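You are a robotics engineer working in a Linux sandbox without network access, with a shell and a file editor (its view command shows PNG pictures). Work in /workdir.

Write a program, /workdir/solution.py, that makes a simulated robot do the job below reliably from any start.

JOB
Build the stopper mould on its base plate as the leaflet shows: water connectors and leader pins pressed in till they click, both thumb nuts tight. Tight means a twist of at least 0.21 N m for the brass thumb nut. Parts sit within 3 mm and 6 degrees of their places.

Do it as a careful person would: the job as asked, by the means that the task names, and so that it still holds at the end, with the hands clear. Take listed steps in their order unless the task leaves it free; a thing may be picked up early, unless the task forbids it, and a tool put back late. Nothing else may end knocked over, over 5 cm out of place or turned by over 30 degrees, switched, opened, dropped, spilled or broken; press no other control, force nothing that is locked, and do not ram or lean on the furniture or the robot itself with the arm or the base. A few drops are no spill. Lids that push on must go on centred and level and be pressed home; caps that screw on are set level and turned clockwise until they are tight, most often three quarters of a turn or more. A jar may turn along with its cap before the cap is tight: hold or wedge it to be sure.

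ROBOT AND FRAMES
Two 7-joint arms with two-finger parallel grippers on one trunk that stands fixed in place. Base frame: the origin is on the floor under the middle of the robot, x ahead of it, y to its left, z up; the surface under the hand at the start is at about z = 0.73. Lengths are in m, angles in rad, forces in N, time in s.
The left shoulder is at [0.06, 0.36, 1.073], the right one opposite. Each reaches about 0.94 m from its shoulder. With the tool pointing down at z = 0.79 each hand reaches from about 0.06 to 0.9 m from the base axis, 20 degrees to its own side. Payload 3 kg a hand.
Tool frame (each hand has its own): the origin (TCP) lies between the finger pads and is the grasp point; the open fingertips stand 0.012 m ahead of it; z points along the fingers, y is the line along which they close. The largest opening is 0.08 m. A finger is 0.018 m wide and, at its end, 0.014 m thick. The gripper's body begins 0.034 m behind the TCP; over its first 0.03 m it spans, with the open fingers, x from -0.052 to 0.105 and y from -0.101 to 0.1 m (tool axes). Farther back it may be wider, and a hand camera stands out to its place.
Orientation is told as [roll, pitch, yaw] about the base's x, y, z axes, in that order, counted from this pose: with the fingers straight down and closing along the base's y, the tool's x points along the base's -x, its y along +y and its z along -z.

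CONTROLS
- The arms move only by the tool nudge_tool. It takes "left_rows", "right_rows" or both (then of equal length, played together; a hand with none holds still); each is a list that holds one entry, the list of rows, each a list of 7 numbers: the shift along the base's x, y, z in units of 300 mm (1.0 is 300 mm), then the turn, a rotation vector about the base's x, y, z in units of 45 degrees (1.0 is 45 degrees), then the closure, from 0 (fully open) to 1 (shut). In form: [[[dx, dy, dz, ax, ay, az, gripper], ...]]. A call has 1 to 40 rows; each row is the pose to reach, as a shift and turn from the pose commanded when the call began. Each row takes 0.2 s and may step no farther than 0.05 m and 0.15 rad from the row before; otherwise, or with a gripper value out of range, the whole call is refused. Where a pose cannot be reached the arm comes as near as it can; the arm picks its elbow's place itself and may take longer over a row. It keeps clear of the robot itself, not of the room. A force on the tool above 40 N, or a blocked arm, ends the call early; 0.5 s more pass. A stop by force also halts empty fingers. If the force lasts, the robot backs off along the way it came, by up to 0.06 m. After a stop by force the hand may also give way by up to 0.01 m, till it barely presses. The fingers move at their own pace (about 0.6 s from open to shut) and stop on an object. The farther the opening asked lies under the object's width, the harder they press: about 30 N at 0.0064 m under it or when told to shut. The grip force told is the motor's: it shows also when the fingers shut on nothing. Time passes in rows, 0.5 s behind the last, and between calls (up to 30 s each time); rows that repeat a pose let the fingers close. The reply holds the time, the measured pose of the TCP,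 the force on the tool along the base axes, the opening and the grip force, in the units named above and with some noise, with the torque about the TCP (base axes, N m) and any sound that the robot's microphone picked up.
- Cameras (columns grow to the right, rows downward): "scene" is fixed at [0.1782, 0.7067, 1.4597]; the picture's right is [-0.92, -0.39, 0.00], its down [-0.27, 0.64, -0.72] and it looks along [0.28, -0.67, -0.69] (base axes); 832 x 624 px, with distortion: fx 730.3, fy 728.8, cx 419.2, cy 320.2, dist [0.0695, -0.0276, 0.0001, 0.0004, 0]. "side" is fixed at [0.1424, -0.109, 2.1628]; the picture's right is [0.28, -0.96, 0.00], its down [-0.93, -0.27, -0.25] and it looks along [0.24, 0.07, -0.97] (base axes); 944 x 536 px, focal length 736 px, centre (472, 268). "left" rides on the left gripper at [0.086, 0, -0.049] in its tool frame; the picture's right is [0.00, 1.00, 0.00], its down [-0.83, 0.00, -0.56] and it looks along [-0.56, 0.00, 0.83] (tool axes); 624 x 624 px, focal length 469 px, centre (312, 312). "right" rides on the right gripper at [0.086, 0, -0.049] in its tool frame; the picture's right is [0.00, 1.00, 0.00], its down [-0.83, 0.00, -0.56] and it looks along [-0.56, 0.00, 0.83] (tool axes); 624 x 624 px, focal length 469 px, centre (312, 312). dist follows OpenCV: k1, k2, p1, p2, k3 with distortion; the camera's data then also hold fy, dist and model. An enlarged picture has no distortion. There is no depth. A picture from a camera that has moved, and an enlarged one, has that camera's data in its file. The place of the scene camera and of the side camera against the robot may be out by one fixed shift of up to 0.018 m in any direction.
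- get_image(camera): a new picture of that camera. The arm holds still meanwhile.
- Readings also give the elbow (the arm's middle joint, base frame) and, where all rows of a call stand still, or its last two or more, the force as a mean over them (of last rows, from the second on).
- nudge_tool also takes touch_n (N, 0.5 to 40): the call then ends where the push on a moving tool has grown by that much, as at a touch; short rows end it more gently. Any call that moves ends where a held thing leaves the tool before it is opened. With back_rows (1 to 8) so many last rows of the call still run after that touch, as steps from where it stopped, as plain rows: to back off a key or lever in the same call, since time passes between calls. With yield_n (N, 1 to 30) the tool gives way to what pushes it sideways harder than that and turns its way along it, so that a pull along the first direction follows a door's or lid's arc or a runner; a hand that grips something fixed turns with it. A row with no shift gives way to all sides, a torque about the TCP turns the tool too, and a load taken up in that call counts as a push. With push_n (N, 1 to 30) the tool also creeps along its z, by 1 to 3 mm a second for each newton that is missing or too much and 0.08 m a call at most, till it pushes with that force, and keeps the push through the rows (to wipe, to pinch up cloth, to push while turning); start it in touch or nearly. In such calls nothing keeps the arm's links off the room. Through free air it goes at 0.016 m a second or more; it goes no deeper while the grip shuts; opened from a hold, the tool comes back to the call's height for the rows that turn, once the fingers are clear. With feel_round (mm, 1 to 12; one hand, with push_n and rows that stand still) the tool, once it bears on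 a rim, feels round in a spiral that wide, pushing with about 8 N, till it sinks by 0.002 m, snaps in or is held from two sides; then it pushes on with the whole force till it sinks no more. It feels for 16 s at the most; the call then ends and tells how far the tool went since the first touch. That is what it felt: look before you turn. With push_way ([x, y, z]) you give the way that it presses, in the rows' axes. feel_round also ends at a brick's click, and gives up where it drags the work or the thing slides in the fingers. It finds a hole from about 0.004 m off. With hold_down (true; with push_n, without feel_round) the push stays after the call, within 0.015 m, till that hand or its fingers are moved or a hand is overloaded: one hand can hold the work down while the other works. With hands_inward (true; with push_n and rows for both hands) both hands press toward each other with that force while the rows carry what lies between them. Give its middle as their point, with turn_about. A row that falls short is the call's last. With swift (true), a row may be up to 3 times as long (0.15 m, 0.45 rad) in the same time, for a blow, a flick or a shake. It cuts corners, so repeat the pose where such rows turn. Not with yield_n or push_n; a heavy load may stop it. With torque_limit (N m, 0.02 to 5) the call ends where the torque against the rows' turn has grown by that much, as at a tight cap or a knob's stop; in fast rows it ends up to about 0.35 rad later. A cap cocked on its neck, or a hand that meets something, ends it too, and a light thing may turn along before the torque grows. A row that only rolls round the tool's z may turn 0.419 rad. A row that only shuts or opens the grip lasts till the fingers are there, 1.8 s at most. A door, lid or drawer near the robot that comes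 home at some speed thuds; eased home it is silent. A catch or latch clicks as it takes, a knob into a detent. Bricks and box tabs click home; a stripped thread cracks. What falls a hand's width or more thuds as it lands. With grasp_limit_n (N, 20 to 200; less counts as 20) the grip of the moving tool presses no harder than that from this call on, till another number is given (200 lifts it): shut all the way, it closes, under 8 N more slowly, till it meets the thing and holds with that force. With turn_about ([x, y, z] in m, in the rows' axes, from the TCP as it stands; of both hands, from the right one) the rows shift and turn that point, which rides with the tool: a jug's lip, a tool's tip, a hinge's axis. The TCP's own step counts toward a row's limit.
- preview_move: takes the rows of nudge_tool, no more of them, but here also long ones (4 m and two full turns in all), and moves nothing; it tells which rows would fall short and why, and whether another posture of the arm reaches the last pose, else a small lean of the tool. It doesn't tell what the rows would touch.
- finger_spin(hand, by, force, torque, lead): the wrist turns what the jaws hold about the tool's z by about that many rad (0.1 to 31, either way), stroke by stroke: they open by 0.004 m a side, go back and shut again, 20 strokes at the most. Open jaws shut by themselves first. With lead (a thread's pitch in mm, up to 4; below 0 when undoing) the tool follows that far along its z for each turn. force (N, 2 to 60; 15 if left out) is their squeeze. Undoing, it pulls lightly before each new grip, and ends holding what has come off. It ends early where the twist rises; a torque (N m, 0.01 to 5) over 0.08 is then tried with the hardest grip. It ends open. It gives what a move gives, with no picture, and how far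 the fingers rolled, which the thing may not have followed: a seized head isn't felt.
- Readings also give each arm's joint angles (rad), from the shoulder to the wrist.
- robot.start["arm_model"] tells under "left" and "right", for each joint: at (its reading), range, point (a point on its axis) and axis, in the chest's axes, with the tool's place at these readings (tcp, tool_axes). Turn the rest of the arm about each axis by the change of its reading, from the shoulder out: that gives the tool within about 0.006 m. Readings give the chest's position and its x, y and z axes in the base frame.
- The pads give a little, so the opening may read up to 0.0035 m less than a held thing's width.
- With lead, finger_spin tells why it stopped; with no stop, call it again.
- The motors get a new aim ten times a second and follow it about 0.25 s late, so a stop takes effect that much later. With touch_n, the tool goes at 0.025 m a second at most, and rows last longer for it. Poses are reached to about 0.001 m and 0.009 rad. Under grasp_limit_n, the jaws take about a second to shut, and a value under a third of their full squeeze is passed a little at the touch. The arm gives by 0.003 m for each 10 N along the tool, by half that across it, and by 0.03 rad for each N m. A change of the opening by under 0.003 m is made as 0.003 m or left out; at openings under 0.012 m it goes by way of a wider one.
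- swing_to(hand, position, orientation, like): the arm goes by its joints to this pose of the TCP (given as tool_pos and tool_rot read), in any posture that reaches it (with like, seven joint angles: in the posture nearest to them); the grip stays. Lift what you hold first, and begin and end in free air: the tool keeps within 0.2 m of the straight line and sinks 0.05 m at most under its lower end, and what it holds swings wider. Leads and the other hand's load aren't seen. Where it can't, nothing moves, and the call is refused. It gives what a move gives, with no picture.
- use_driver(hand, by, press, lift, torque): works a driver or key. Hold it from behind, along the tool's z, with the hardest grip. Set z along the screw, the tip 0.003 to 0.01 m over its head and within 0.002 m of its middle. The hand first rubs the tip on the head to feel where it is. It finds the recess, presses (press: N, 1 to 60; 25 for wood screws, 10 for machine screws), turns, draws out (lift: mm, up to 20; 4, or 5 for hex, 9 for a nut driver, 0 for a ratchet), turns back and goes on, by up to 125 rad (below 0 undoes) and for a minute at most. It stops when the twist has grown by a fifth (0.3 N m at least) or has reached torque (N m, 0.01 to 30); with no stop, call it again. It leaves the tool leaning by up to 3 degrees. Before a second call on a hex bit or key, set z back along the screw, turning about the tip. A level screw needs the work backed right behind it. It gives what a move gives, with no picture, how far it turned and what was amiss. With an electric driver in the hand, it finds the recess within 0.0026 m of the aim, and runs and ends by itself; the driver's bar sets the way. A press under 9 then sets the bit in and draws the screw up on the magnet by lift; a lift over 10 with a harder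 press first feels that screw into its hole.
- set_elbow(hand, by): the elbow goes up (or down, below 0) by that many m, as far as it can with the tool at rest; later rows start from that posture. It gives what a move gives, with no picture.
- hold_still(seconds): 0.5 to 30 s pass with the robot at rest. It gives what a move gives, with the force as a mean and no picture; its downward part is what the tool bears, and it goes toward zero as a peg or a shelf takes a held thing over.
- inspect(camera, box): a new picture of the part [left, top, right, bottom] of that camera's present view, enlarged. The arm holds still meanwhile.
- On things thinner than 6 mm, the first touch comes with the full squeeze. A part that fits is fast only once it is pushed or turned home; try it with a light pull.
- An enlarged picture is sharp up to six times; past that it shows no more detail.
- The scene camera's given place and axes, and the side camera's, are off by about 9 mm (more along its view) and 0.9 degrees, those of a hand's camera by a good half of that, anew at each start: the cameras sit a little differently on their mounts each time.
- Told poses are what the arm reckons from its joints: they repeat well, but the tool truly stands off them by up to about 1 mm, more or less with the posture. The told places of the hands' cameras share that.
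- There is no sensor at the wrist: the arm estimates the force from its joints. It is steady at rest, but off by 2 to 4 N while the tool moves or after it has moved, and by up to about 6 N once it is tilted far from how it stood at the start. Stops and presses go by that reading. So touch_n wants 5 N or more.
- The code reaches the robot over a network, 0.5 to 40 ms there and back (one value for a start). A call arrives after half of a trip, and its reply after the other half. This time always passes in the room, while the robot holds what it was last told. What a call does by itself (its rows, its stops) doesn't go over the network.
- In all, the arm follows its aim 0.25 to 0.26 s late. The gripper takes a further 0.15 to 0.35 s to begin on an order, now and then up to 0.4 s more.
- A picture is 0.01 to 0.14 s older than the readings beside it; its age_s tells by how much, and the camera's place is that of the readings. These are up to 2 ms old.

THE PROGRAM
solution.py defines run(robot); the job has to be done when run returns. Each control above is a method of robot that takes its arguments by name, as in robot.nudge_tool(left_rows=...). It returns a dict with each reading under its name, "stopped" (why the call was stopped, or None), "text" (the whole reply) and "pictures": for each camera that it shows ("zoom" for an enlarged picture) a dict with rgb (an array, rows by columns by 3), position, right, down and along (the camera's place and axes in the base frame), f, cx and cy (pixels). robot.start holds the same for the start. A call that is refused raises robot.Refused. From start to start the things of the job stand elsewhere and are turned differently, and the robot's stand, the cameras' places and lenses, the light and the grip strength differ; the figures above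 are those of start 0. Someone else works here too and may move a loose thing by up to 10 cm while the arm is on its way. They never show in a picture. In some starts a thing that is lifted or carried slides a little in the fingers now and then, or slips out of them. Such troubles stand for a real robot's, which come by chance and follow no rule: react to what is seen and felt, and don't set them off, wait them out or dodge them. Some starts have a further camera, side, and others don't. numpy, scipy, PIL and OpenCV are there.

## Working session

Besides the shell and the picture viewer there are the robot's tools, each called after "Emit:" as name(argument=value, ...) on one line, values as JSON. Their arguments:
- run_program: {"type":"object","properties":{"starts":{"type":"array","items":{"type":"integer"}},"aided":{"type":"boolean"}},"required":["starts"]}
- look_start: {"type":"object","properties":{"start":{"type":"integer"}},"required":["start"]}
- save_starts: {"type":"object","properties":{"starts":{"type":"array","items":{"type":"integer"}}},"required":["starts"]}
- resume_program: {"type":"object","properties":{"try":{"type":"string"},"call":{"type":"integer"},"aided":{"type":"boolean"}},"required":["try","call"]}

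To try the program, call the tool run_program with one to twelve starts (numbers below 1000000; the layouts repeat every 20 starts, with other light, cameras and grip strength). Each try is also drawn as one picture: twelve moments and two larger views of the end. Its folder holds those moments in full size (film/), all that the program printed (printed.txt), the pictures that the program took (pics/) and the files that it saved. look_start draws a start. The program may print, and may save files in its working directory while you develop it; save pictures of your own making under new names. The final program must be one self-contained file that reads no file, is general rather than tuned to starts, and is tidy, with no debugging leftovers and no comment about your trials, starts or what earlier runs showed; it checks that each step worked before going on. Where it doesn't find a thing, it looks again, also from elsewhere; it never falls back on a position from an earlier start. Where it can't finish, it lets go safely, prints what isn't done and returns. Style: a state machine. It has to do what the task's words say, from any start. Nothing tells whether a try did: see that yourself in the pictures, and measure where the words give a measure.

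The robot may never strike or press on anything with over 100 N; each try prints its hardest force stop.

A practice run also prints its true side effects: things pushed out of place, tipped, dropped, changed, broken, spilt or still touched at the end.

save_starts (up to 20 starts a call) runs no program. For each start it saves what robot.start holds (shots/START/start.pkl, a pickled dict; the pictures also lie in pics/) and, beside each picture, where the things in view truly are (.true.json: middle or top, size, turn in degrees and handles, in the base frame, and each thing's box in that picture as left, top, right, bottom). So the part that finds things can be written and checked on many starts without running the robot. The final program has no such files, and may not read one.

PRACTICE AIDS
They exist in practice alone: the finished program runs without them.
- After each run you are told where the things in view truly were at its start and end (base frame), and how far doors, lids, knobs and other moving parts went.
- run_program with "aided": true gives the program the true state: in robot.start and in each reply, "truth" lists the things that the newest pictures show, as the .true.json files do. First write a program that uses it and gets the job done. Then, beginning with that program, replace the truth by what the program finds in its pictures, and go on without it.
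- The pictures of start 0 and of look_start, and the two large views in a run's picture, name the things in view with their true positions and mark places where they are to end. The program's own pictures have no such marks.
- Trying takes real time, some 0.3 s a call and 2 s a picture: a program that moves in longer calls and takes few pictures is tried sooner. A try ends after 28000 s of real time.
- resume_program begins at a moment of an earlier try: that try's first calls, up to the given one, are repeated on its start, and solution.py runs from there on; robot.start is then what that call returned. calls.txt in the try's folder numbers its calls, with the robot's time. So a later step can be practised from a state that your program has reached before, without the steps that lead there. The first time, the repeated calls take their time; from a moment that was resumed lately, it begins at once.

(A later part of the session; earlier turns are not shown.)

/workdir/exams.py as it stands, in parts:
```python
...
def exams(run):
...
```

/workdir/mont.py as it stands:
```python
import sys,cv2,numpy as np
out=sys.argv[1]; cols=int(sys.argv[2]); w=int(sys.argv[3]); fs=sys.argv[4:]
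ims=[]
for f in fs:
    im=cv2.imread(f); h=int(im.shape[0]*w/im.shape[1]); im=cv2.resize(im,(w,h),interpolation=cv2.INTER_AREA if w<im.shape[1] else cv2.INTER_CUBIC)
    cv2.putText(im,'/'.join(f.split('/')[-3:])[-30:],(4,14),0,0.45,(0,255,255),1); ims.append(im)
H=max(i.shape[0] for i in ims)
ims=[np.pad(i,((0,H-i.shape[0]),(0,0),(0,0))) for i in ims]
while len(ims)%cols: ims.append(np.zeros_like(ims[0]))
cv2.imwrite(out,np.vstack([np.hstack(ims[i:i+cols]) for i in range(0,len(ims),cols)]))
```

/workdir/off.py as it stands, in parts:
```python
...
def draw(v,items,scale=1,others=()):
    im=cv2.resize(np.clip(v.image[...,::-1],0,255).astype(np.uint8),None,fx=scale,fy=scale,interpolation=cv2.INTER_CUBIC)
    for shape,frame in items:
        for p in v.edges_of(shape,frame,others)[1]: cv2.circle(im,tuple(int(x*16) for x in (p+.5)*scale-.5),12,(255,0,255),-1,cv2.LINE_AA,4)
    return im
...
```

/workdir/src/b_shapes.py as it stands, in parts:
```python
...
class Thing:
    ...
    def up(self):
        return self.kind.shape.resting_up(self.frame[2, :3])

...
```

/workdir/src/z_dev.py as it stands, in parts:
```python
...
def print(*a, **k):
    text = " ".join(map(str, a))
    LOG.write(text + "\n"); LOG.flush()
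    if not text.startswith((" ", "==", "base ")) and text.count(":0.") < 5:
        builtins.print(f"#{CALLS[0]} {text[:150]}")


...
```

View /workdir/v/m1.png

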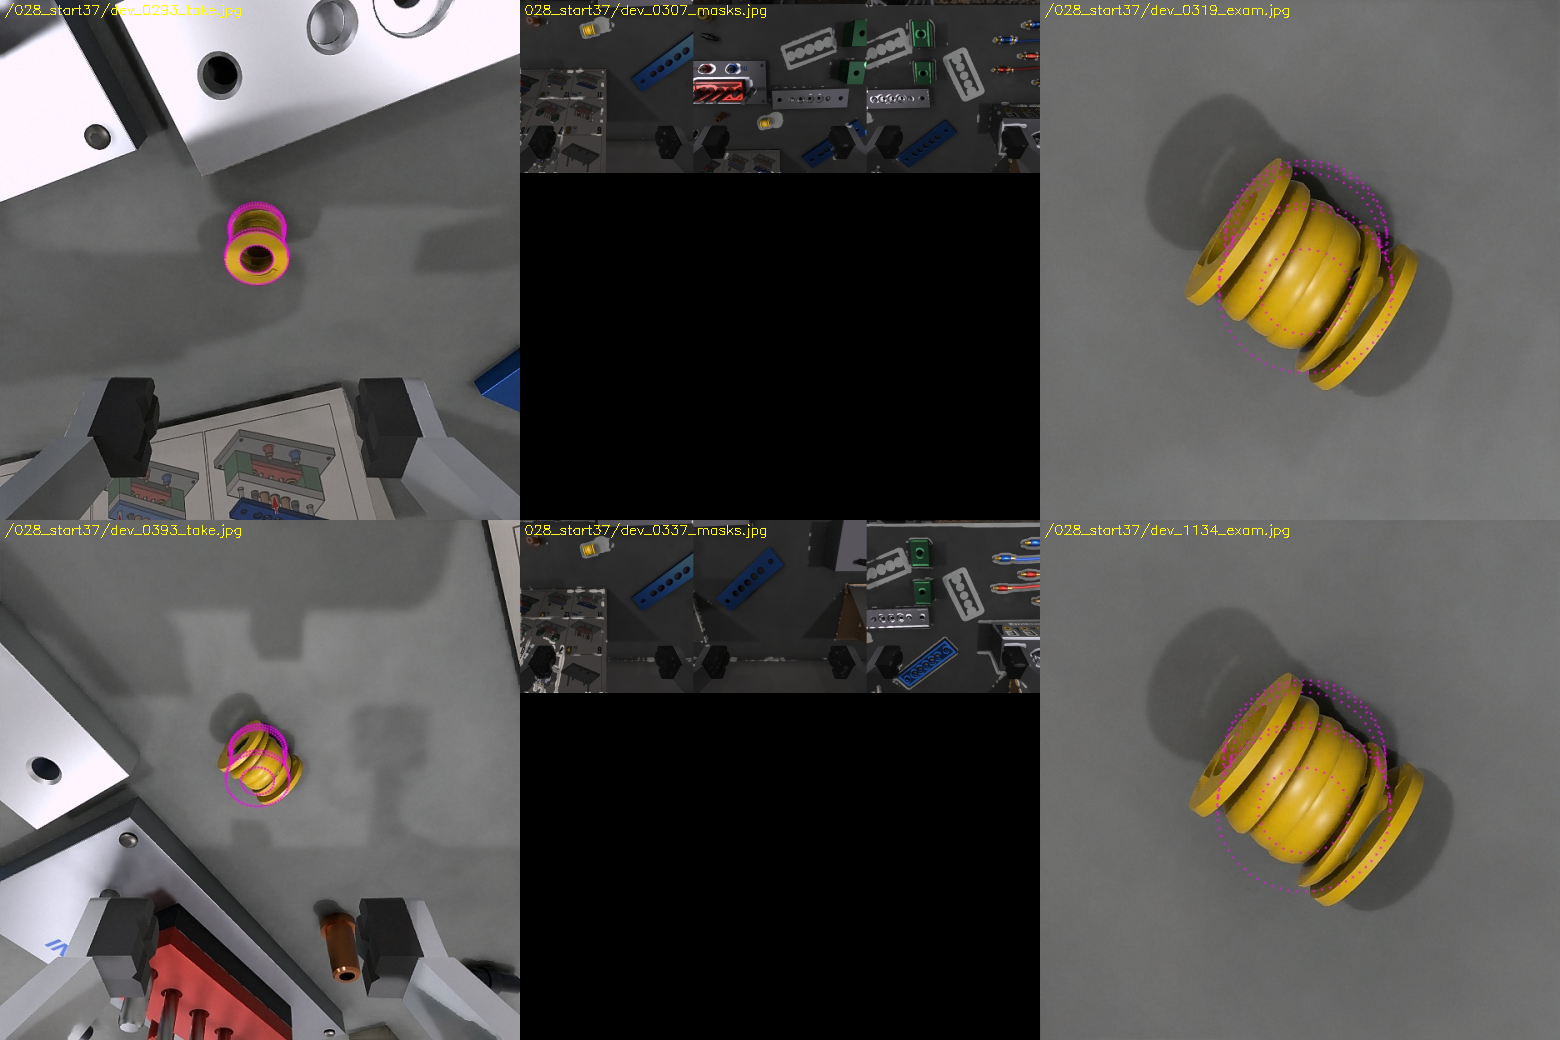

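```bash
cd /workdir; cat src/b_shapes.py
```

```text
# ---------------------------------------------------------------- shapes

def circle(centre, radius, spacing):
    """Points and tangents of a level circle."""
    count = 4 * max(3, int(np.pi / 2 * radius / spacing))
    angles = np.arange(count) * 2 * np.pi / count
    outward = np.c_[np.cos(angles), np.sin(angles), np.zeros(count)]
    return np.hstack([centre + radius * outward, np.cross(Z, outward)])


def line(a, b, spacing):
    """Points and tangents of a straight edge."""
    a, b = np.asarray(a, float), np.asarray(b, float)
    count = max(1, int(np.linalg.norm(b - a) / spacing))
    along = (np.arange(count)[:, None] + 0.5) / count
    return np.hstack([a + (b - a) * along, np.tile(unit(b - a), (count, 1))])


def trace(polygon, spacing):
    """Evenly spaced points round a polygon."""
    closed = np.vstack([polygon, polygon[:1]])
    way = np.r_[0, np.cumsum(np.linalg.norm(np.diff(closed, axis=0), axis=1))]
    stops = np.linspace(0, way[-1], int(np.clip(way[-1] / spacing, 12, 400)), endpoint=False)
    return np.stack([np.interp(stops, way, values) for values in closed.T], axis=1)


class Turned:
    """A body of revolution about z. The profile lists (height, radius) in mm."""

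    SPACING = 1.2 * MM

    def __init__(self, profile, bore=0.0, reversible=False):
        self.profile = np.array(profile, float) * MM
        self.bore, self.reversible = bore * MM, reversible
        self.height, radius = self.profile.max(axis=0)
        self.half = np.array([radius, radius, self.height / 2])
        self.walls = np.array([[*a, *b] for a, b in itertools.pairwise(self.profile) if b[0] > a[0]])
        steps = [point for i, point in enumerate(self.profile) if i in (0, len(profile) - 1)
                 or point[0] in (self.profile[i - 1, 0], self.profile[i + 1, 0])]
        self.rims = np.vstack([circle(Z * h, r, self.SPACING) for h, r in steps])
        self.mouths = [circle(Z * h, self.bore, self.SPACING) for h in (0, self.height)]

    def radius_at(self, height):
        return np.interp(height, *self.profile.T, left=0, right=0)

    def corners(self, margin):
        """Points that span the body, grown by a margin."""
        return np.vstack([circle(Z * (h + margin * (2 * h / self.height - 1)), r + margin, 4 * MM)[:, :3]
                          for h, r in self.profile])

    def surface(self):
        """Points all over the body, for keeping clear of it."""
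        heights = np.linspace(0, self.height, int(self.height / (4 * MM)) + 2)
        rings = (*self.profile, *zip(heights, self.radius_at(heights)))
        return np.vstack([circle(Z * h, r, 2 * MM)[:, :3] for h, r in rings])

    def edges(self, eye):
        """The edges that show from a point, as rows of point and tangent."""
        distance = np.hypot(*eye[:2]) + 1e-9
        toward = np.array([*eye[:2] / distance, 0])
        across = np.cross(Z, toward)
        found = [self.rims]
        for h0, r0, h1, r1 in self.walls:
            cosine = (r0 + (r1 - r0) / (h1 - h0) * (eye[2] - h0)) / distance
            for side in (1, -1) if abs(cosine) < 0.9 else ():
                outward = cosine * toward + side * np.sqrt(1 - cosine ** 2) * across
                found.append(line(Z * h0 + r0 * outward, Z * h1 + r1 * outward, self.SPACING))
        if self.bore and not 0 < eye[2] < self.height:
            found.append(self.mouths[int(eye[2] > 0)])
        found = np.vstack(found)
        mouth = np.hypot(found[:, 0], found[:, 1]) < self.bore + 1e-6
        return found[mouth | ~self.hides(found[:, :3], eye)]

    def hides(self, points, eye):
        """Which points lie behind the body, seen from the eye."""
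        ray = (eye - points)[:, None]
        start = points[:, None]
        h0, r0, h1, r1 = self.walls.T
        ends = (np.stack([h0 + 0.2 * MM, h1 - 0.2 * MM])[:, None] - start[..., 2]) / (ray[..., 2] + 1e-12)
        first, last = np.maximum(ends.min(0), 0), np.minimum(ends.max(0), 1)
        nearest = -np.sum(start[..., :2] * ray[..., :2], -1) / (np.sum(ray[..., :2] ** 2, -1) + 1e-12)
        at = start + ray * np.clip(nearest, first, last)[..., None]
        radius = r0 + (r1 - r0) * (at[..., 2] - h0) / (h1 - h0)
        return np.any((first < last) & (np.hypot(at[..., 0], at[..., 1]) < radius - 0.25 * MM), axis=1)

    def skin(self, eye, low, high):
        """Points of the surface between two heights that face the eye."""
        heights, angles = np.meshgrid(np.linspace(low, high, 7)[1:-1], np.arange(12) * np.pi / 6)
        outward = np.c_[np.cos(angles.ravel()), np.sin(angles.ravel()), np.zeros(angles.size)]
        points = outward * self.radius_at(heights.ravel())[:, None] + Z * heights.ravel()[:, None]
        found = [points[np.sum(unit(eye - points) * outward, axis=1) > 0.3]]
        for end, facing in ((0, eye[2] < 0), (-1, eye[2] > self.height)):
            h, r = self.profile[end]
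            if facing and low <= h <= high:
                found.append(circle(Z * h, (r + self.bore) / 2, 2 * MM)[:, :3])
        found = np.vstack(found)
        return found[~self.hides(found, eye)]

    def attitudes(self):
        """The ways in which it can rest on a level surface."""
        result = {"upright": pose()}
        h, r = self.profile.T
        if not self.reversible and self.height < 15 * r[-1]:
            result["inverted"] = shift(z=self.height) @ spin(X, np.pi)
        ahead = h > self.height / 2
        slope = max(np.min((r[i] - r[~ahead]) / (h[i] - h[~ahead])) for i in np.flatnonzero(ahead))
        lying = spin(Y, np.pi / 2 - np.arctan(slope)) @ shift(z=-self.height / 2)
        result["lying"] = shift(z=-carry(lying, np.c_[r, 0 * r, h])[:, 2].min()) @ lying
        return result

    def resting_up(self, up):
        """Which way is up, in its own axes, once it has sunk into the attitude nearest to this one."""
        rise = min((1, -1, self.attitudes()["lying"][2, 2]), key=lambda z: abs(np.arcsin(z) - np.arcsin(0.999 * up[2])))
        return unit(up * [1, 1, 0]) * np.sqrt(1 - rise ** 2) + Z * rise


class Block:
    """A box standing on z = 0 with holes along x, given as (x, radius of the rim) in mm."""

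    SPACING = 2.5 * MM

    def __init__(self, size, holes=(), blind=(), floors=()):
        self.half = np.array(size) * MM / 2
        self.height, self.reversible = 2 * self.half[2], not blind and not floors
        self.holes = [(s * x * MM, r * MM) for x, r in (*holes, *blind) for s in ((1, -1) if x else (1,))]
        through = [(s * x * MM, r * MM) for x, r in (*holes, *floors) for s in ((1, -1) if x else (1,))]
        self.mouths = [np.vstack([np.zeros((0, 6))] + [circle([x, 0, z], r, 2 * MM) for x, r in found])
                       for z, found in ((0, through), (self.height, self.holes))]
        self.sides = []
        for along, a, b in ((0, 1, 2), (1, 0, 2), (2, 0, 1)):
            for sa, sb in itertools.product((1, -1), repeat=2):
                na, nb = np.eye(3)[a] * sa, np.eye(3)[b] * sb
                middle = (na + nb + Z) * self.half
                reach = np.eye(3)[along] * self.half
                self.sides.append((middle, na, nb, line(middle - reach, middle + reach, self.SPACING)))

    def corners(self, margin):
        return np.array(list(itertools.product((1, -1), repeat=3))) * (self.half + margin) + Z * self.half

    def surface(self):
        grid = np.stack(np.meshgrid(*(np.linspace(-1, 1, int(h / (3 * MM)) + 2) for h in self.half)), -1)
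        rim = trace(np.array([(1, 1, 2), (1, -1, 2), (-1, -1, 2), (-1, 1, 2)]) * self.half, 1.5 * MM)
        return np.vstack([(grid[np.abs(grid).max(axis=-1) == 1] + Z) * self.half, rim])

    def edges(self, eye):
        found = [edge for middle, na, nb, edge in self.sides
                 if max(unit(eye - middle) @ na, unit(eye - middle) @ nb) > 0.08]
        if not 0 < eye[2] < self.height:
            found.append(self.mouths[int(eye[2] > 0)])
        return np.vstack([np.zeros((0, 6))] + found)

    def hides(self, points, eye):
        half = self.half - 0.3 * MM
        ends = (np.stack([-half, half])[:, None] + Z * self.half - points) / (eye - points + 1e-12)
        return np.maximum(ends.min(0).max(1), 0) < np.minimum(ends.max(0).min(1), 1)

    def skin(self, eye, low, high):
        grid = np.array(list(itertools.product(np.linspace(-0.85, 0.85, 8), (-0.7, 0.7))))
        found = []
        for axis, sign in itertools.product(range(3), (1, -1)):
            points = (np.insert(grid, axis, sign, axis=1) + Z) * self.half
            if unit(eye - points.mean(axis=0))[axis] * sign > 0.4:
                found.append(points)
        return np.vstack([np.zeros((0, 3))] + found)

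    def attitudes(self):
        result = {"upright": pose()}
        if not self.reversible:
            result["inverted"] = shift(z=self.height) @ spin(X, np.pi)
        if self.half[2] > 0.4 * self.half.max():
            result["lying"] = shift(z=self.half[0]) @ spin(Y, np.pi / 2) @ shift(z=-self.half[2])
            result["sideways"] = shift(z=self.half[1]) @ spin(X, np.pi / 2) @ shift(z=-self.half[2])
        return result

    def resting_up(self, up):
        return np.sign(up) * (np.abs(up) == np.abs(up).max())


class Assembly:
    """The base plate with its posts, and the parts on it as (shape, pose). The origin is on the plate's
    face, midway between the posts; x runs along them toward the IN port, y toward the ports."""

    PORTS = np.array([[34, 58, 0], [-34, 58, 0]]) * MM
    SLAB = (Block((244, 122, 16)), shift(0, 17 * MM, -16 * MM))
    POSTS = [(shape, shift(x=side * x * MM)) for side in (1, -1) for x, shape in (
        (86, Turned([(0, 5), (101, 5), (102, 4)])), (50, Turned([(0, 6), (48.5, 6), (50, 4.5)])))]

    def __init__(self, parts=()):
        self.members = [self.SLAB, *self.POSTS, *parts]

    def edges(self, eye):
        found = [circle(port, 13 * MM, 1.5 * MM) for port in self.PORTS]
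        for shape, frame in self.members:
            edges = shape.edges(carry(inverse(frame), eye))[::1 if isinstance(shape, Block) else 2]
            found.append(np.hstack([carry(frame, edges[:, :3]), edges[:, 3:] @ frame[:3, :3].T]))
        found = np.vstack(found)
        found = found[found[:, 2] > -1e-6]
        return found[~self.hides(found[:, :3], eye)]

    def hides(self, points, eye):
        return np.any([shape.hides(carry(inverse(frame), points), carry(inverse(frame), eye))
                       for shape, frame in self.members], axis=0)

    def surface(self):
        return np.vstack([carry(frame, shape.surface()) for shape, frame in self.members])


@dataclass(frozen=True, eq=False)
class Kind:
    """A kind of thing. Its paint lists (colour, lowest height, highest height), and
    the fingertips go as far as 'grip' under its top; all in mm."""

    name: str
    shape: object
    paint: tuple = ()
    grip: float = 0.0
    count: int = 1
    rests: str = "upright"


CONNECTOR = Turned([(0, 3.9), (1.1, 5), (12, 5), (12, 8.3), (12.7, 8.8), (27.3, 8.8), (28, 8.3), (28, 4.5),
                    (32.8, 4.5), (33.8, 3.5), (35, 3.5), (36, 4.5), (40.5, 4.5), (41, 4)])
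BLUE_CONNECTOR, RED_CONNECTOR = (
    Kind(f"{colour} connector", CONNECTOR, ((colour, 12, 28), ("brass", 1, 12), ("brass", 28, 40)), 10.5, 1, "lying")
    for colour in ("blue", "red"))
EJECTOR_PLATE = Kind("black ejector plate", Block((128, 56, 14), [(50, 7.6)], [(0, 8.3), (26, 8.3)]),
                     (("black", 0, 14),), 10)
EJECTOR_PIN = Kind("ejector pin", Turned([(0, 7), (6, 7), (6, 4), (87, 4), (88, 3)]), (("steel", 12, 88),), 18, 3)
RETAINER_PLATE = Kind("red retainer plate", Block((128, 56, 10), [(0, 5.9), (26, 5.9), (50, 7.6)]),
                      (("red", 0, 10),), 7.3)
SPRING = Kind("return spring", Turned([(0, 12.5), (2.5, 12.5), (2.5, 11.3), (22, 11.3), (22, 12.5), (24.5, 12.5)],
                                      6.5, True), (("yellow", 0, 24.5),), 9, 2)
RISER = Kind("riser block", Block((40, 56, 50), [(0, 7)]), (("green", 0, 50),), 13, 2)
CORE_PLATE = Kind("silver core plate", Block((212, 56, 18), [(86, 6.8)], [(0, 11.9), (26, 11.9), (50, 7.2)],
                                             [(0, 5.7), (26, 5.7)]), (("steel", 0, 18),), 14)
LEADER_PIN = Kind("leader pin", Turned([(0, 4.8), (1.2, 6), (13, 6), (13, 8), (21.6, 8), (21.6, 7.6), (22.7, 6),
                                        (37, 6), (41, 4)]), (("jet", 0, 41),), 16, 2, "lying")
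CORE = Kind("copper core", Turned([(0, 11), (6, 11), (6, 8.6), (32.5, 7.7), (34, 6.3)], 4.3),
            (("copper", 0, 34),), 16, 3)
CLAMP_PLATE = Kind("blue clamp plate", Block((212, 56, 10), [(0, 10.1), (26, 10.1), (50, 9.7), (86, 6.8)]),
                   (("blue", 0, 10),), 7.3)
NUT = Kind("thumb nut", Turned([(0, 9), (12, 9), (15, 13.8), (27, 13.8), (28, 13)], 5.6), (("brass", 0, 28),), 9, 2)
PIN_RACK = Kind("pin rack", Block((124, 34, 16), blind=[(0, 8.3), (45, 8.3)]), (("cream", 0, 16),))
LONG_RACK = Kind("long rack", Block((178, 34, 16), blind=[(24, 6.6), (72, 6.6)]), (("cream", 0, 16),))
BASE_PLATE = Kind("base plate", Assembly.SLAB[0])
PIN_POCKETS = [shift(x * MM, 0, 5 * MM) for x in (-45, 0, 45)]


@dataclass(frozen=True)
class Step:
    """One part's place on the base plate, and the height at which its foot meets what guides it; in mm."""

    kind: Kind
    x: float
    y: float
    z: float
    mouth: float
    finish: str = "lay"

    @property
    def place(self):
        return shift(self.x * MM, self.y * MM, self.z * MM)


STEPS = (
    Step(BLUE_CONNECTOR, 34, 58, -12, 0, "press"),
    Step(RED_CONNECTOR, -34, 58, -12, 0, "press"),
    Step(EJECTOR_PLATE, 0, 0, 0, 50),
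    *(Step(EJECTOR_PIN, x, 0, 8, 14) for x in (0, 26, -26)),
    Step(RETAINER_PLATE, 0, 0, 14, 96),
    *(Step(SPRING, x, 0, 24, 50) for x in (50, -50)),
    *(Step(RISER, x, 0, 0, 102) for x in (86, -86)),
    Step(CORE_PLATE, 0, 0, 50, 102),
    *(Step(LEADER_PIN, x, 0, 55, 68, "press") for x in (50, -50)),
    *(Step(CORE, x, 0, 62, 96) for x in (0, 26, -26)),
    Step(CLAMP_PLATE, 0, 0, 68, 102),
    *(Step(NUT, x, 0, 78, 102, "screw") for x in (86, -86)),
)
PARTS = tuple(dict.fromkeys(step.kind for step in STEPS))


@dataclass(eq=False)
class Thing:
    """One thing on the bench, and how well the pictures bore it out."""

    kind: Kind
    frame: np.ndarray
    score: float = 0.0

    @property
    def middle(self):
        return carry(self.frame, Z * self.kind.shape.half)

    @property
    def top(self):
        return carry(self.frame, self.kind.shape.corners(0))[:, 2].max()

    @property
    def up(self):
        return self.kind.shape.resting_up(self.frame[2, :3])

    @property
    def lies(self):
        return abs(self.up[2]) < 0.9

    @property
    def stands(self):
        return self.up[2] >= 0.9

    @property
    def has_heading(self):
        return self.lies or isinstance(self.kind.shape, Block)

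    def turned(self, turn):
        """The thing after a rotation about its middle."""
        return Thing(self.kind, pose(turn, self.middle) @ shift(*-self.middle) @ self.frame)

    def straightened(self):
        """The thing as it would rest if nothing tilted it."""
        return self.turned(align(self.frame[:3, :3] @ self.up, Z))

    def footprint(self, margin=0.0):
        """The outline seen from above, as a convex polygon."""
        corners = carry(self.frame, self.kind.shape.corners(margin))
        return cv2.convexHull(corners[:, :2].astype(np.float32))[:, 0]

    def matches(self, other):
        """Whether another is of the same kind, and at about the same spot."""
        return self.kind is other.kind and np.linalg.norm((self.middle - other.middle)[:2]) < 0.02

    def encloses(self, points, margin):
        half = self.kind.shape.half
        return np.all(np.abs(carry(inverse(self.frame), points) - Z * half) < half + margin, axis=-1)
```

```bash
cd /workdir; cat src/c_vision.py; cat off.py exams.py
```

```text
# ---------------------------------------------------------------- vision

LUMA_CHROMA = np.array([[0.3, 0.5, 0.2], [0.7, -0.7, 0.0], [0.4, 0.4, -0.8]], np.float32)
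HUES = {"red": (2, 14), "copper": (20, 13), "brass": (43, 13), "yellow": (50, 12),
        "green": (135, 30), "blue": (216, 24)}
DARKS = {"black": 0.95, "jet": 0.6}


def sample(image, pixels, mode=cv2.INTER_LINEAR):
    pixels = np.atleast_3d(pixels).astype(np.float32)
    return cv2.remap(image, pixels[..., 0], pixels[..., 1], mode)


def bearings(tensor, faint):
    """The directions of the edges in a structure tensor, as vectors at twice their angle, of length up to 1."""
    xx, xy, yy = np.moveaxis(tensor, -1, 0)
    strength = np.sqrt(xx + yy) + 1e-3
    return np.dstack([yy - xx, -2 * xy]) / (strength * (strength + faint))[..., None]


def structure(image, blur):
    """The structure tensor (xx, xy, yy) of a picture's colour gradient."""
    image = cv2.GaussianBlur(cv2.transform(image, LUMA_CHROMA / 32), (0, 0), blur)
    dx, dy = cv2.Scharr(image, -1, 1, 0), cv2.Scharr(image, -1, 0, 1)
    return cv2.merge([cv2.transform(product, np.ones((1, 3))) for product in (dx * dx, dx * dy, dy * dy)])


class View:
    """One picture of a hand's camera. 'screens' are the (shape, pose) that stand in its way."""

    def __init__(self, picture, mount, white, screens=()):
        axes = np.c_[picture["right"], picture["down"], picture["along"]]
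        self.told = pose(Rotation.from_matrix(axes).as_matrix(), picture["position"])
        self.camera = self.told @ mount
        self.focal = picture["f"]
        self.centre = np.array([picture["cx"], picture["cy"]]) - 0.5
        self.rgb, self.white = np.ascontiguousarray(picture["rgb"], np.uint8), white.astype(np.float32)
        self.size = np.array(self.rgb.shape[1::-1])
        self.screens = list(screens)
        self.heeded = np.full(self.rgb.shape[:2], 255, np.uint8)
        self.level = np.median(self.image)
        self.faint = max(2.5, 3 * np.sqrt(np.median(self.tensor[..., 0] + self.tensor[..., 2])))

    @property
    def image(self):
        return cv2.transform(np.float32(self.rgb), np.diag(1 / self.white))

    @property
    @functools.lru_cache(maxsize=6)
    def tensor(self):
        """The heeded edges. They take much memory, so only those of the last few views are kept."""
        return structure(self.image, 0.7) * cv2.merge([np.float32(self.heeded) / 255] * 3)

    def heeding(self, mask):
        """The view with its edges counted only as far as a mask (0 to 1) says."""
        view = copy.copy(self)
        view.heeded = np.uint8(self.heeded * mask)
        return view

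    def since(self, earlier):
        """The view as far as its fine detail differs from that of an earlier one from about the same place."""
        def detail(view):
            shades = np.log(cv2.GaussianBlur(view.image, (0, 0), 0.9) + 0.3 * view.level) @ LUMA_CHROMA.T
            return shades - cv2.GaussianBlur(shades, (0, 0), 2.5)

        def energy(image):
            return cv2.GaussianBlur(np.sum(image ** 2, axis=2), (0, 0), 2)

        now, before = detail(self), detail(earlier)
        greys = [np.uint8(np.clip(128 + 400 * image[..., 0], 0, 255)) for image in (now, before)]
        flow = np.clip(cv2.calcOpticalFlowFarneback(*greys, None, 0.5, 1, 61, 3, 5, 1.1, 0), -2, 2)
        before = sample(before, np.dstack(np.meshgrid(*map(np.arange, self.size))) + flow, cv2.INTER_CUBIC)
        change = energy(now - before)
        new = np.clip(change / (4 * np.median(change) + 0.2 * energy(before)) - 1, 0, 1)
        return self.heeding(cv2.dilate(new, np.ones((3, 3))))

    def apart_from(self, solids):
        """The view without the edges of some known (shape, pose), and without all of the round ones."""
        mask = np.ones_like(self.heeded)
        for shape, frame in solids:
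            if isinstance(shape, Turned):
                cv2.fillConvexPoly(mask, np.rint(self.outline(shape, frame, 0)).astype(np.int32), 0)
            reach = 1.3 * MM * self.scale(frame[:3, 3])
            _, pixels, normals = self.edges_of(shape, frame)
            along = normals[:, ::-1] * [reach, -reach]
            cv2.polylines(mask, np.rint(np.stack([pixels - along, pixels + along], axis=1)).astype(np.int32),
                          False, 0, int(np.clip(1.5 * reach, 3, 15)))
        return self.heeding(mask)

    @property
    def eye(self):
        return self.camera[:3, 3]

    def project(self, points):
        local = (points - self.eye) @ self.camera[:3, :3]
        return self.centre + self.focal * local[..., :2] / np.maximum(local[..., 2:], 0.01)

    def on_level(self, pixels, height):
        rays = np.insert((pixels - self.centre) / self.focal, 2, 1, axis=-1) @ self.camera[:3, :3].T
        return self.eye + rays * (height - self.eye[2]) / np.minimum(rays[..., 2:], -0.05)

    def shows(self, points, others=()):
        """Which points lie in the picture with nothing in front of them."""
        pixels = self.project(points)
        shown = np.all((pixels > 5) & (pixels < self.size - 6), axis=1)
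        for shape, frame in (*self.screens, *others):
            if shown.any():
                local = inverse(frame)
                shown[shown] = ~shape.hides(carry(local, points[shown]), carry(local, self.eye))
        return shown

    def edges_of(self, shape, frame, others=()):
        """A shape's edge points in this view, with their pixels and normals."""
        edges = shape.edges(carry(inverse(frame), self.eye))
        points = carry(frame, edges[:, :3])
        shown = self.shows(points, others)
        points, tangents = points[shown], edges[shown, 3:] @ frame[:3, :3].T
        pixels = self.project(points)
        along = unit(self.project(points + 1e-4 * tangents) - pixels)
        return points, pixels, np.c_[along[:, 1], -along[:, 0]]

    def edge_strength(self, pixels, normals, offsets):
        """How clearly (0 to 1) an edge of the right direction shows at offsets along each normal."""
        tensor = sample(self.tensor, pixels[:, None] + normals[:, None] * offsets[:, None], cv2.INTER_CUBIC)
        nx, ny = normals.T[:, :, None]
        across = tensor[..., 0] * nx ** 2 + 2 * tensor[..., 1] * nx * ny + tensor[..., 2] * ny ** 2
        strength = np.sqrt(np.maximum(4 * across - 3 * (tensor[..., 0] + tensor[..., 2]), 0))
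        return strength / (strength + self.faint)

    def outline(self, shape, frame, margin):
        """The convex polygon that a shape, grown by a margin, covers in the picture."""
        return cv2.convexHull(self.project(carry(frame, shape.corners(margin))).astype(np.float32))[:, 0]

    def colour_at(self, colour, pixels):
        return colour_match(colour, sample(self.rgb, np.clip(pixels, 0, self.size - 1)[None]) / self.white, self.level)[0]

    def scale(self, point):
        """Pixels for each metre at a point."""
        return self.focal / max((point - self.eye) @ self.camera[:3, 2], 0.02)


class EdgeSearch:
    """The edges that a view shows near a shape's expected ones."""

    def __init__(self, view, shape, frame, reach, others=()):
        self.view = view
        self.points, self.pixels, self.normals = view.edges_of(shape, frame, others)
        self.scale = view.scale(frame[:3, 3])
        self.reach = max(reach * self.scale, 2.0)
        offsets = np.arange(-np.ceil(self.reach) - 1, np.ceil(self.reach) + 1.1, 0.5 if self.reach < 12 else 1)
        if not len(self.points):
            self.peaks = self.places = np.zeros((0, 1))
            return
        strength = view.edge_strength(self.pixels, self.normals, offsets)
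        before, at, after = strength[:, :-2], strength[:, 1:-1], strength[:, 2:]
        self.peaks = np.where((at >= before) & (at > after) & (at > 0.35), at, 0)
        self.places = offsets[1:-1] + (offsets[1] - offsets[0]) * np.clip(
            0.5 * (before - after) / np.minimum(before - 2 * at + after, -1e-6), -1, 1)

    def match(self, expected, width):
        """For each point the offset of the likeliest edge, and its weight."""
        weights = self.peaks ** 2 * np.exp(-0.5 * ((self.places - expected[:, None]) / width) ** 2)
        best = np.arange(len(weights)), weights.argmax(axis=1)
        return self.places[best], weights[best]

    def slopes(self, origin):
        """How each point's offset changes as the shape shifts and turns about an origin."""
        turn = self.view.camera[:3, :3]
        depth = (self.points - self.view.eye) @ turn[:, 2]
        forward = -np.sum((self.pixels - self.view.centre) * self.normals, axis=1)
        by_shift = np.c_[self.normals * self.view.focal, forward] / depth[:, None] @ turn.T
        return np.hstack([by_shift, np.cross(self.points - origin, by_shift)])


def freedoms(shifts=(), turns=()):
    """Ways in which a pose may be off, from (direction, how much) pairs."""
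    return np.array([[*np.multiply(*s), 0, 0, 0] for s in shifts] + [[0, 0, 0, *np.multiply(*t)] for t in turns]).T


def fit(shape, frame, views, ways, reach, others=(), pivot=None):
    """Moves a shape, in the given ways, till its edges lie on those of the views."""
    pivot = frame[:3, 3] if pivot is None else pivot
    amounts = np.zeros(ways.shape[1])

    def moved():
        twist = ways @ amounts
        return pose(rotation(twist[3:]), pivot + twist[:3]) @ shift(*-pivot) @ frame

    for span in (reach, reach / 2, reach / 4):
        searches = [EdgeSearch(view, shape, moved(), span, others) for view in views]
        searches = [(s, s.slopes(pivot) @ ways) for s in searches if len(s.points) > 5]
        start = amounts.copy()
        for narrowing in (0.7, 0.5, 0.35, 0.25, 0.2):
            normal, gradient = np.eye(len(amounts)), -amounts
            for search, slopes in searches:
                expected = slopes @ (amounts - start)
                width = max(search.reach * narrowing, 1.0)
                found, weights = search.match(expected, width)
                weighted = slopes.T * weights / (4 * width ** 2)
                normal = normal + weighted @ slopes
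                gradient = gradient + weighted @ (found - expected)
            amounts = amounts + np.linalg.solve(normal, gradient)
    return moved()


def promise(shape, frames, views, blur, others=()):
    """How well, roughly, the views' edges suit each of many like poses of a shape."""
    merits = np.zeros(len(frames))
    for view in views:
        edges = shape.edges(carry(inverse(frames[0]), view.eye))
        edges = edges[view.shows(carry(frames[0], edges[:, :3]), others)]
        if len(edges):
            edges = edges[::len(edges) // 150 + 1]
            weights = rarity(edges[:, 3:]) / len(edges)
            field = cv2.GaussianBlur(bearings(view.tensor, view.faint), (0, 0), blur * view.scale(frames[0, :3, 3]))
            for some in np.array_split(np.arange(len(frames)), 10):
                start, end = (view.project(points @ frames[some, :3, :3].transpose(0, 2, 1) + frames[some, None, :3, 3])
                              for points in (edges[:, :3], edges[:, :3] + 1e-4 * edges[:, 3:]))
                x, y = np.moveaxis(unit(end - start), -1, 0)
                found = sample(field, start)
                merits[some] += (found[..., 0] * (x * x - y * y) + found[..., 1] * 2 * x * y) @ weights
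    return merits


def rarity(directions):
    """Weights of mean 1 under which edges count the less, the more of them have the same direction."""
    weights = np.maximum(np.sum(np.abs(directions @ directions.T) > 0.97, axis=1), 4) ** -0.5
    return weights / weights.mean()


def support(shape, frame, views, tolerance, others=(), even=False):
    """The share of a shape's edges that the views bear out, and how many points say so.
    If it is to be even, one long straight edge doesn't make up for the rest."""
    shares = [np.zeros(0)]
    for view in views:
        search = EdgeSearch(view, shape, frame, 2 * tolerance, others)
        if len(search.points):
            weights = search.match(np.zeros(len(search.points)), max(tolerance * search.scale, 0.8))[1]
            shown = np.minimum(weights / 0.5, 1)
            shares.append(min(shown, shown * rarity(search.normals), key=np.sum) if even else shown)
    shares = np.concatenate(shares)
    return shares.sum() / (len(shares) + 5), len(shares)


def colour_match(colour, rgb, level):
    """How well (0 to 1) white-balanced pixels suit a named colour."""
    hue, saturation, value = np.moveaxis(cv2.cvtColor(np.atleast_3d(rgb), cv2.COLOR_RGB2HSV), -1, 0)
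    chroma = saturation * value / level
    if colour in DARKS:
        return np.clip(2.5 * (1 - value / level / DARKS[colour]), 0, 1) * (chroma < 0.2)
    if colour == "steel":
        return np.clip((value / level - 0.4) / 0.3, 0, 1) * (saturation < 0.2)
    if colour == "cream":
        return (value > level) * (saturation < 0.4) * 1.0
    middle, spread = HUES[colour]
    off = np.abs((hue - middle + 180) % 360 - 180) / spread
    match = np.clip(2 - 1.3 * off, 0, 1) * np.clip((saturation - 0.15) / 0.15, 0, 1) * np.clip(chroma / 0.15, 0, 1)
    return np.maximum(match, 0.45 * (value > 225)) if colour in ("brass", "copper") else match


def paint_match(kind, frame, view, others=()):
    """How well the worst of a thing's colours shows where it should, less how its main one shows around it."""
    shares = []
    for colour, low, high in kind.paint:
        points = carry(frame, kind.shape.skin(carry(inverse(frame), view.eye), low * MM, high * MM))
        points = points[view.shows(points, others)]
        if len(points):
            shares.append(view.colour_at(colour, view.project(points)).mean())
    around = view.colour_at(kind.paint[0][0], trace(view.outline(kind.shape, frame, 6 * MM), 3)).mean()
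    return min(shares, default=0.0) - around * (kind.paint[0][0] != "steel")


def find_ports(view, height):
    """The base plate's pose from its blue and red rings, or None."""
    rings = []
    for colour in ("blue", "red"):
        mask = colour_match(colour, cv2.GaussianBlur(view.image, (0, 0), 0.8), view.level) > 0.4
        found = []
        for contour in cv2.findContours(mask.astype(np.uint8), cv2.RETR_EXTERNAL, cv2.CHAIN_APPROX_NONE)[0]:
            points = view.on_level(contour[:, 0].astype(float), height)
            radii = np.linalg.norm(points - points.mean(axis=0), axis=1)
            if 10 * MM < radii.mean() < 16 * MM and radii.std() < 1.5 * MM:
                found.append(points.mean(axis=0))
        rings.append(found)
    blue_port, red_port = Assembly.PORTS
    for blue, red in itertools.product(*rings):
        if abs(np.linalg.norm(blue - red) - np.linalg.norm(blue_port - red_port)) < 6 * MM:
            turn = rotation(Z * np.arctan2(*(blue - red)[1::-1]))
            return pose(turn, (blue + red) / 2) @ shift(*-(blue_port + red_port) / 2)
    return None


def calibrate(views, base):
    """Finds the base plate's pose and how each camera sits on its mount.

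    'views' holds for each hand its pictures of the plate. Returns the pose and the mounts."""
    shape = Assembly()
    spread = np.array([0.02, 0.02, 0.01, 0.05] + [0.005, 0.005, 0.005, 0.01, 0.01, 0.01] * len(views))

    def apply(values):
        mounts = {}
        for side, six in zip(views, values[4:].reshape(-1, 6)):
            mounts[side] = pose(rotation(six[3:]), six[:3])
            for view in views[side]:
                view.camera = view.told @ mounts[side]
        return shift(*values[:3]) @ base @ spin(Z, values[3]), mounts

    def misfit(values):
        frame = apply(values)[0]
        return np.concatenate([weights * np.sum((view.project(carry(frame, points)) - pixels) * normals, axis=1)
                               for view, points, pixels, normals, weights in marks] + [values / spread])

    marks = []
    for view in itertools.chain(*views.values()):
        rough = find_ports(view, base[2, 3])
        rough = base if rough is None or gap(rough, base)[0] > 0.04 else rough
        anyhow = freedoms([(axis, 0.01) for axis in (X, Y, Z)], [(axis, 0.03) for axis in (X, Y, Z)])
        frame = fit(shape, fit(shape, rough, [view], anyhow, 8 * MM), [view], anyhow, 3 * MM)
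        if support(shape, frame, [view], 0.5 * MM)[0] > 0.45:
            search = EdgeSearch(view, shape, frame, MM)
            offsets, weights = search.match(np.zeros(len(search.points)), 1.0)
            marks.append((view, carry(inverse(frame), search.points),
                          search.pixels + search.normals * offsets[:, None], search.normals, weights / 8))
    if any(sum(mark[0] in own for mark in marks) < 4 for own in views.values()):
        return None
    return apply(least_squares(misfit, np.zeros(len(spread)), x_scale=spread).x)

import glob,pickle,time,sys,json,os
for f in ('a_geom','kin','b_shapes','c_vision','d_find','e_hand','f_plan','g_build','z_dev'):
    exec(compile(open(f'/workdir/src/{f}.py').read(),f,'exec'))
del print
dev_masks=lambda v:None
def state(run,call=None):
    fs=sorted(glob.glob(f'/workdir/runs/{run}/state_*.pkl'))
    f=fs[-1] if call is None else [f for f in fs if int(os.path.basename(f)[6:10])<=call][-1]
    return restore(open(f,'rb').read(),None,os.path.dirname(f))
def getview(run,call,b,width=0.08,side=None):
    f=glob.glob(f'/workdir/runs/{run}/pics/{call:03d}_*.png')[0]; j=json.load(open(f[:-3]+'json')); j['rgb']=cv2.imread(f)[...,::-1]
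    side=side or ('left' if 'left' in f else 'right'); h=[h for h in b.hands if h.side==side][0]
    v=View(j,h.mount,h.white); t=v.told@inverse(CAMERA); v.screens=[(FINGER,t@shift(0,s*(width/2+FINGER.half[1]+MM),-0.034)) for s in (1,-1)]; v.tool=t
    return v
def calls(run): return [int(os.path.basename(f).split('_')[0]) for f in sorted(glob.glob(f'/workdir/runs/{run}/pics/*.png'))]
def draw(v,items,scale=1,others=()):
    im=cv2.resize(np.clip(v.image[...,::-1],0,255).astype(np.uint8),None,fx=scale,fy=scale,interpolation=cv2.INTER_CUBIC)
    for shape,frame in items:
        for p in v.edges_of(shape,frame,others)[1]: cv2.circle(im,tuple(int(x*16) for x in (p+.5)*scale-.5),12,(255,0,255),-1,cv2.LINE_AA,4)
    return im
def picno(run,call):
    cs=[int(l.split()[0]) for l in open(f'/workdir/runs/{run}/calls.txt') if l.split()[-1] in('get_image','inspect')]
    ps=[p for p in sorted(set(calls(run))) if p>0]
    return dict(zip(cs[::-1],ps[::-1]))[call]
def view_at(run,call,b,hand,width=0.08):
    return getview(run,picno(run,call),b,width,hand.side)
def ab(k): return ''.join(w[0] for w in k.name.split())
def topview(site,centre,half=0.16,px=480,tools=()):
    im=np.full((px,px,3),40,np.uint8); k=px/2/half
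    def P(p): return np.c_[px/2-(p[:,1]-centre[1])*k,px/2-(p[:,0]-centre[0])*k]
    pts=site.cloud(); pts=pts[np.argsort(pts[:,2])]; cols=cv2.applyColorMap(np.uint8(np.clip((pts[:,2]-site.level)*1600,0,255))[:,None],cv2.COLORMAP_TURBO)[:,0]
    for p,c in zip(P(pts),cols): cv2.circle(im,tuple(int(v) for v in p),2,[int(x) for x in c],-1)
    for t in site.things: cv2.putText(im,ab(t.kind),tuple(int(v) for v in P(t.middle[None])[0]),0,0.45,(255,255,255),1)
    for tool,op in tools:
        for lo,hi in hand_boxes(op):
            c=np.array(list(itertools.product(*zip(lo,hi)))); cv2.polylines(im,[cv2.convexHull(P(carry(tool,c)).astype(np.int32))],True,(255,255,255),1)
    return im
# collects the examinations of a run: (call, leads, views, others, thing)
exec(open('off.py').read())
import re
def exams(run):
    ins=[int(l.split()[0]) for l in open(f'/workdir/runs/{run}/calls.txt') if l.split()[-1]=='inspect']
    log=[(int(m[1]),m[2],float(m[3]),float(m[4])) for m in re.finditer(r'#(\d+) exam: (.*) lead ([\d.]+) score ([\d.]+)',open(f'/workdir/runs/{run}/log.txt').read())]
    fs=sorted(glob.glob(f'/workdir/runs/{run}/state_*.pkl'))
    for i,f in enumerate(fs):
        if not f.endswith('_examine.pkl'): continue
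        b=restore(open(f,'rb').read(),None,os.path.dirname(f)); c=int(os.path.basename(f)[6:10]); end=int(os.path.basename(fs[i+1])[6:10]) if i+1<len(fs) else 1e9
        mine=[e for e in log if c<e[0]<=end]
        while mine and (L:=b.site.next_leads()):
            e=mine[0]
            if L[0].kind.name!=e[1] or abs(L[0].score-e[2])>0.006: continue
            mine.pop(0); hand=b.hands[int(L[0].middle[1] < min(b.site.base[1, 3], 0.1))]
            V=[view_at(run,k,b,hand) for k in ins if c<k<=e[0]]; c=e[0]
            O=solids_near(b.site.solids(),L[0].middle)
            yield e,L,V,O
```

```bash
cd /workdir; cat src/f_plan.py | sed -n 1,200p
```

```text
# ---------------------------------------------------------------- planning

LEANS = np.array([0, 15, -15, 30, -30, 45]) * DEG
FINGER_ROOM = 4 * MM
TIP_ROOM = 2.7 * MM
CRUISE = 0.2
SHOVE_GAP = 5 * MM
ARM_BASE = Turned([(0, 105), (500, 105)])
PLATFORM_EDGE = Block((50, 1000, 75))


@dataclass(eq=False)
class Hold:
    """A way to hold a part: the tool's pose in the part's frame, the width between the pads,
    and the slack that each open finger leaves."""

    tool: np.ndarray
    width: float
    cost: float = 0.0
    slack: float = FINGER_ROOM

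    @property
    def opening(self):
        return min(self.width + 2 * self.slack, WIDEST)


@dataclass(eq=False)
class Stance:
    """A hand at a part: its hold, where the part then is, and the arm's posture."""

    hand: Hand
    hold: Hold
    frame: np.ndarray
    posture: np.ndarray
    cost: float

    @property
    def tool(self):
        return self.frame @ self.hold.tool


@dataclass(eq=False)
class Station:
    """A pose of a hand from which the bench was first seen, and that view."""

    hand: Hand
    tool: np.ndarray
    view: View


def holds(thing, for_handover=False):
    """The ways to take a resting thing from above, cheapest first. Those for a handover leave its top free;
    others may take a lying thing askew or by its ends."""
    shape, frame, grip = thing.kind.shape, thing.straightened().frame, thing.kind.grip * MM
    surface = shape.surface()
    heights = carry(frame, surface)[:, 2]
    if thing.lies:
        centre = carry(frame, Z * (shape.height - grip - FINGERTIP if for_handover else shape.height / 2))
        depth = min(FINGERTIP, centre[2] - heights.min() - TIP_ROOM)
        yaw, leans = heading(frame, 2), LEANS
        ways = [(0, x, -x / 6) for x in (0, -4, -8, -12, -17)] if for_handover else [
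            (turn + skew, x, abs(x) / 5 + abs(skew) / 10 + (turn % 180 != 0))
            for turn in range(0, 360, 90 if shape.height < WIDEST else 180) for skew in range(-30, 31, 10)
            for x in ((0, 3, -3, 6, -6) if turn % 180 else (0, 6, -6, 12, -12, 19, -19, 29, -29, 38, -38))]
    else:
        centre, depth = np.r_[thing.middle[:2], heights.max() - grip / 2], grip / 2
        yaw, leans = heading(frame), LEANS[:-1]
        ways = [(0, 0, 0)] if isinstance(shape, Turned) else [
            (turn, x, abs(x) / 12) for turn, half in zip((0, 90), shape.half) for x in (0, 12, -12, 25, -25, 40, -40)
            if abs(x) * MM < 0.65 * half]
    found = []
    for (turn, x, cost), lean in itertools.product(ways, leans):
        rise = 9 * MM * abs(np.sin(lean)) - depth * (1 - np.cos(lean))
        tool = (inverse(frame) @ shift(*centre) @ spin(Z, yaw + turn * DEG)
                @ tool_down((x * MM, 0, rise), 0, lean) @ shift(z=depth - FINGERTIP))
        between = carry(inverse(tool), surface)
        between = between[between[:, 2] < FINGERTIP]
        inner, outer = (between[np.abs(between[:, 0]) < reach * MM, 1] for reach in (7, 11))
        if len(inner) and np.ptp(outer) - np.ptp(inner) < 3 * MM and np.ptp(outer) < WIDEST - 2 * FINGER_ROOM:
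            tool = tool @ shift(y=(outer.max() + outer.min()) / 2)
            cost += np.arccos(min(-(thing.frame @ tool)[2, 2], 1)) / (12 * DEG)
            found += [Hold(tool, np.ptp(outer), cost), Hold(tool, np.ptp(outer), cost + 3, FINGER_ROOM / 2)]
    return sorted(found, key=lambda hold: hold.cost)


def twins(kind, frame):
    """The poses in which a resting part would look the same."""
    thing = Thing(kind, frame)
    if thing.lies:
        return [frame, thing.turned(rotation(Z * np.pi)).frame] if kind.shape.reversible else [frame]
    count = 2 if isinstance(kind.shape, Block) else 18
    return [frame @ spin(Z, 2 * np.pi * i / count) for i in range(count)]


def room(tool, opening, cloud):
    """How far the hand's body and its fingers keep from a cloud of points."""
    boxes = hand_boxes(opening).astype(np.float32)
    local = carry(inverse(tool), cloud).astype(np.float32)
    local = local[np.all((local > [-0.08, -0.12, -0.3]) & (local < [0.13, 0.12, 0.03]), axis=1)]
    beyond = np.maximum(np.abs(local[:, None] - boxes.mean(axis=1)) - np.ptp(boxes, axis=1) / 2, 0)
    distances = np.sqrt(np.einsum("pbk,pbk->pb", beyond, beyond).min(axis=0, initial=1))
    return distances[:len(BODY_BOXES)].min(), distances[len(BODY_BOXES):].min()


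def meeting_turn(kind, giving, taking):
    """The turn about a part's axis that gives a second hand's hold most room beside the first, or None."""
    giver = np.vstack([Block((high - low) / MM).surface() + (low + high) / 2 - Z * abs(high - low) / 2
                       for low, high in np.sort(hand_boxes(giving.width), axis=1)])
    giver = carry(giving.tool, giver)
    turns = [spin(Z, angle * DEG) for angle in range(0, 360, 180 if isinstance(kind.shape, Block) else 90)]
    rooms = np.array([room(turn @ taking.tool, taking.opening, giver) for turn in turns])
    merits = np.where((rooms > [6 * MM, MM]).all(axis=1), rooms[:, 0], 0)
    return turns[merits.argmax()] if merits.any() else None


class Site:
    """What is known of the bench: the assembly, the loose things and the clutter."""

    def __init__(self, base):
        self.base = base
        self.level = base[2, 3] - BASE_PLATE.shape.height
        self.slab = Thing(BASE_PLATE, base @ Assembly.SLAB[1])
        self.built, self.things, self.leads, self.blanks, self.phantoms = [], [], [], [], []
        self.clutter = np.zeros((0, 3))
        self.setbacks, self.stations = [], []
        self.area = None

    @property
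    def assembly(self):
        return Assembly([(step.kind.shape, step.place) for step in self.built])

    def mould(self, step=None):
        """The assembly as (shape, pose): as it stands, or as it will when a step comes up."""
        steps = self.built if step is None else STEPS[:STEPS.index(step)]
        members = Assembly([(each.kind.shape, each.place) for each in steps]).members
        return [(shape, self.base @ frame) for shape, frame in members]

    def solids(self, *without, step=None):
        """Everything whose shape is known, as (shape, pose)."""
        return self.mould(step) + [(thing.kind.shape, thing.frame) for thing in self.things if thing not in without]

    def step_for(self, kind):
        return next(step for step in STEPS[len(self.built):] if step.kind is kind)

    @property
    def known(self):
        """Everything whose place is known, as things."""
        posts = [Thing(Kind("post", shape), self.base @ frame) for shape, frame in Assembly.POSTS]
        return [self.slab, *posts, *(Thing(step.kind, self.base @ step.place) for step in self.built), *self.things]

    def lacks(self, kind):
        """How many things of a kind are not accounted for."""
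        return kind.count - sum(each.kind is kind for each in (*self.built, *self.things))

    @property
    def missing(self):
        return [kind for kind in PARTS if self.lacks(kind)]

    def wants(self, thing):
        """Whether a thing is one of the missing ones, and not a known one seen as something else."""
        return self.lacks(thing.kind) > 0 and not any(
            other.encloses(thing.middle, 2 * MM) or other.kind is thing.kind and thing.encloses(other.middle, 2 * MM)
            for other in self.known + [phantom for phantom in self.phantoms if phantom.kind is thing.kind])

    def trust(self, thing):
        """How far a sighting counts: less where it lies under what the first survey found to be clutter."""
        over = self.clutter[self.clutter[:, 2] > thing.top + 10 * MM, :2]
        return 0.6 if self.area is not None and np.any(np.linalg.norm(over - thing.middle[:2], axis=1) < 6 * MM) else 1.0

    def admit(self, thing):
        if self.wants(thing):
            self.things.append(thing)
            self.clutter = self.clutter[~thing.encloses(self.clutter, 16 * MM)]

    def doubt(self, thing):
        """Makes a thing a lead, the first to be followed up."""
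        self.things.remove(thing)
        self.leads.append(Thing(thing.kind, thing.frame, 1.0))

    def update(self, views, upset, earlier=()):
        """Takes in wide views. What they no longer bear out, and where missing things may be, become leads.
        Given earlier views from the same places, missing things are looked for where something has changed."""
        for thing in [thing for thing in self.things if thing.kind in PARTS]:
            others = solids_near(self.solids(thing), thing.middle)
            corners = carry(thing.frame, thing.kind.shape.corners(0))
            clear = nearest_views([view for view in views if view.shows(corners, others).mean() > 0.7], thing.middle)
            if clear and graded(thing.kind, thing.frame, clear, others).score < PLAUSIBLE:
                self.doubt(thing)
        if not self.missing:
            return
        fresh = [view.since(before) for view, before in zip(views, earlier)] or views
        overview = Overview([view.apart_from(self.solids()) for view in fresh] if upset else fresh, self.level, self.area)
        dev_masks(overview.views)  # DEV
        kinds = [kind for kind in (*PARTS, PIN_RACK, LONG_RACK) if self.lacks(kind)]
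        blocks = [lead for kind in kinds if isinstance(kind.shape, Block)
                  for lead in overview.leads(kind, self.known, upset and kind in PARTS)]
        for lead in sorted(blocks, key=by_score, reverse=True):
            if lead.score > (SURE if not upset or lead.kind not in PARTS else 1):
```

```bash
cd /workdir; cat > /tmp/a.py <<'E'
exec(open('exams.py').read())
ims=[]
for e,L,V,O in exams('028_start37'):
    if e[0]<300: continue
    print(e,[(round(l.score,2),round(l.up[2],2),(l.middle*1e3).round(1)) for l in L],len(V))
    if e[0] in(319,344):
        for v in V: ims.append(draw(v,[]))
    if e[0]>345: break
for i,im in enumerate(ims[:3]): cv2.imwrite(f'v/s{i}.png',im)
print(ims[0].shape)
E
python3 /tmp/a.py; python3 mont.py v/m1.png 3 520 v/s0.png v/s1.png v/s2.png
```

```text
(313, 'return spring', 1.0, 0.0) [(1.0, np.float64(1.0), array([555.3, 107.3, 741.2]))] 3
(319, 'return spring', 0.56, 0.52) [(np.float64(0.56), np.float64(1.0), array([565.3,  73.6, 741.2])), (np.float64(0.56), np.float64(0.0), array([566.5,  75. , 741.5]))] 3
(344, 'return spring', 0.57, 0.54) [(np.float64(0.57), np.float64(1.0), array([565.6,  73.3, 741.2])), (np.float64(0.56), np.float64(0.0), array([566.8,  74.7, 741.5]))] 3
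(350, 'return spring', 0.26, 0.11) [(np.float64(0.26), np.float64(1.0), array([512.4, 580.7, 741.2])), (np.float64(0.24), np.float64(0.0), array([514. , 583.6, 741.5]))] 3
(624, 624, 3)
```

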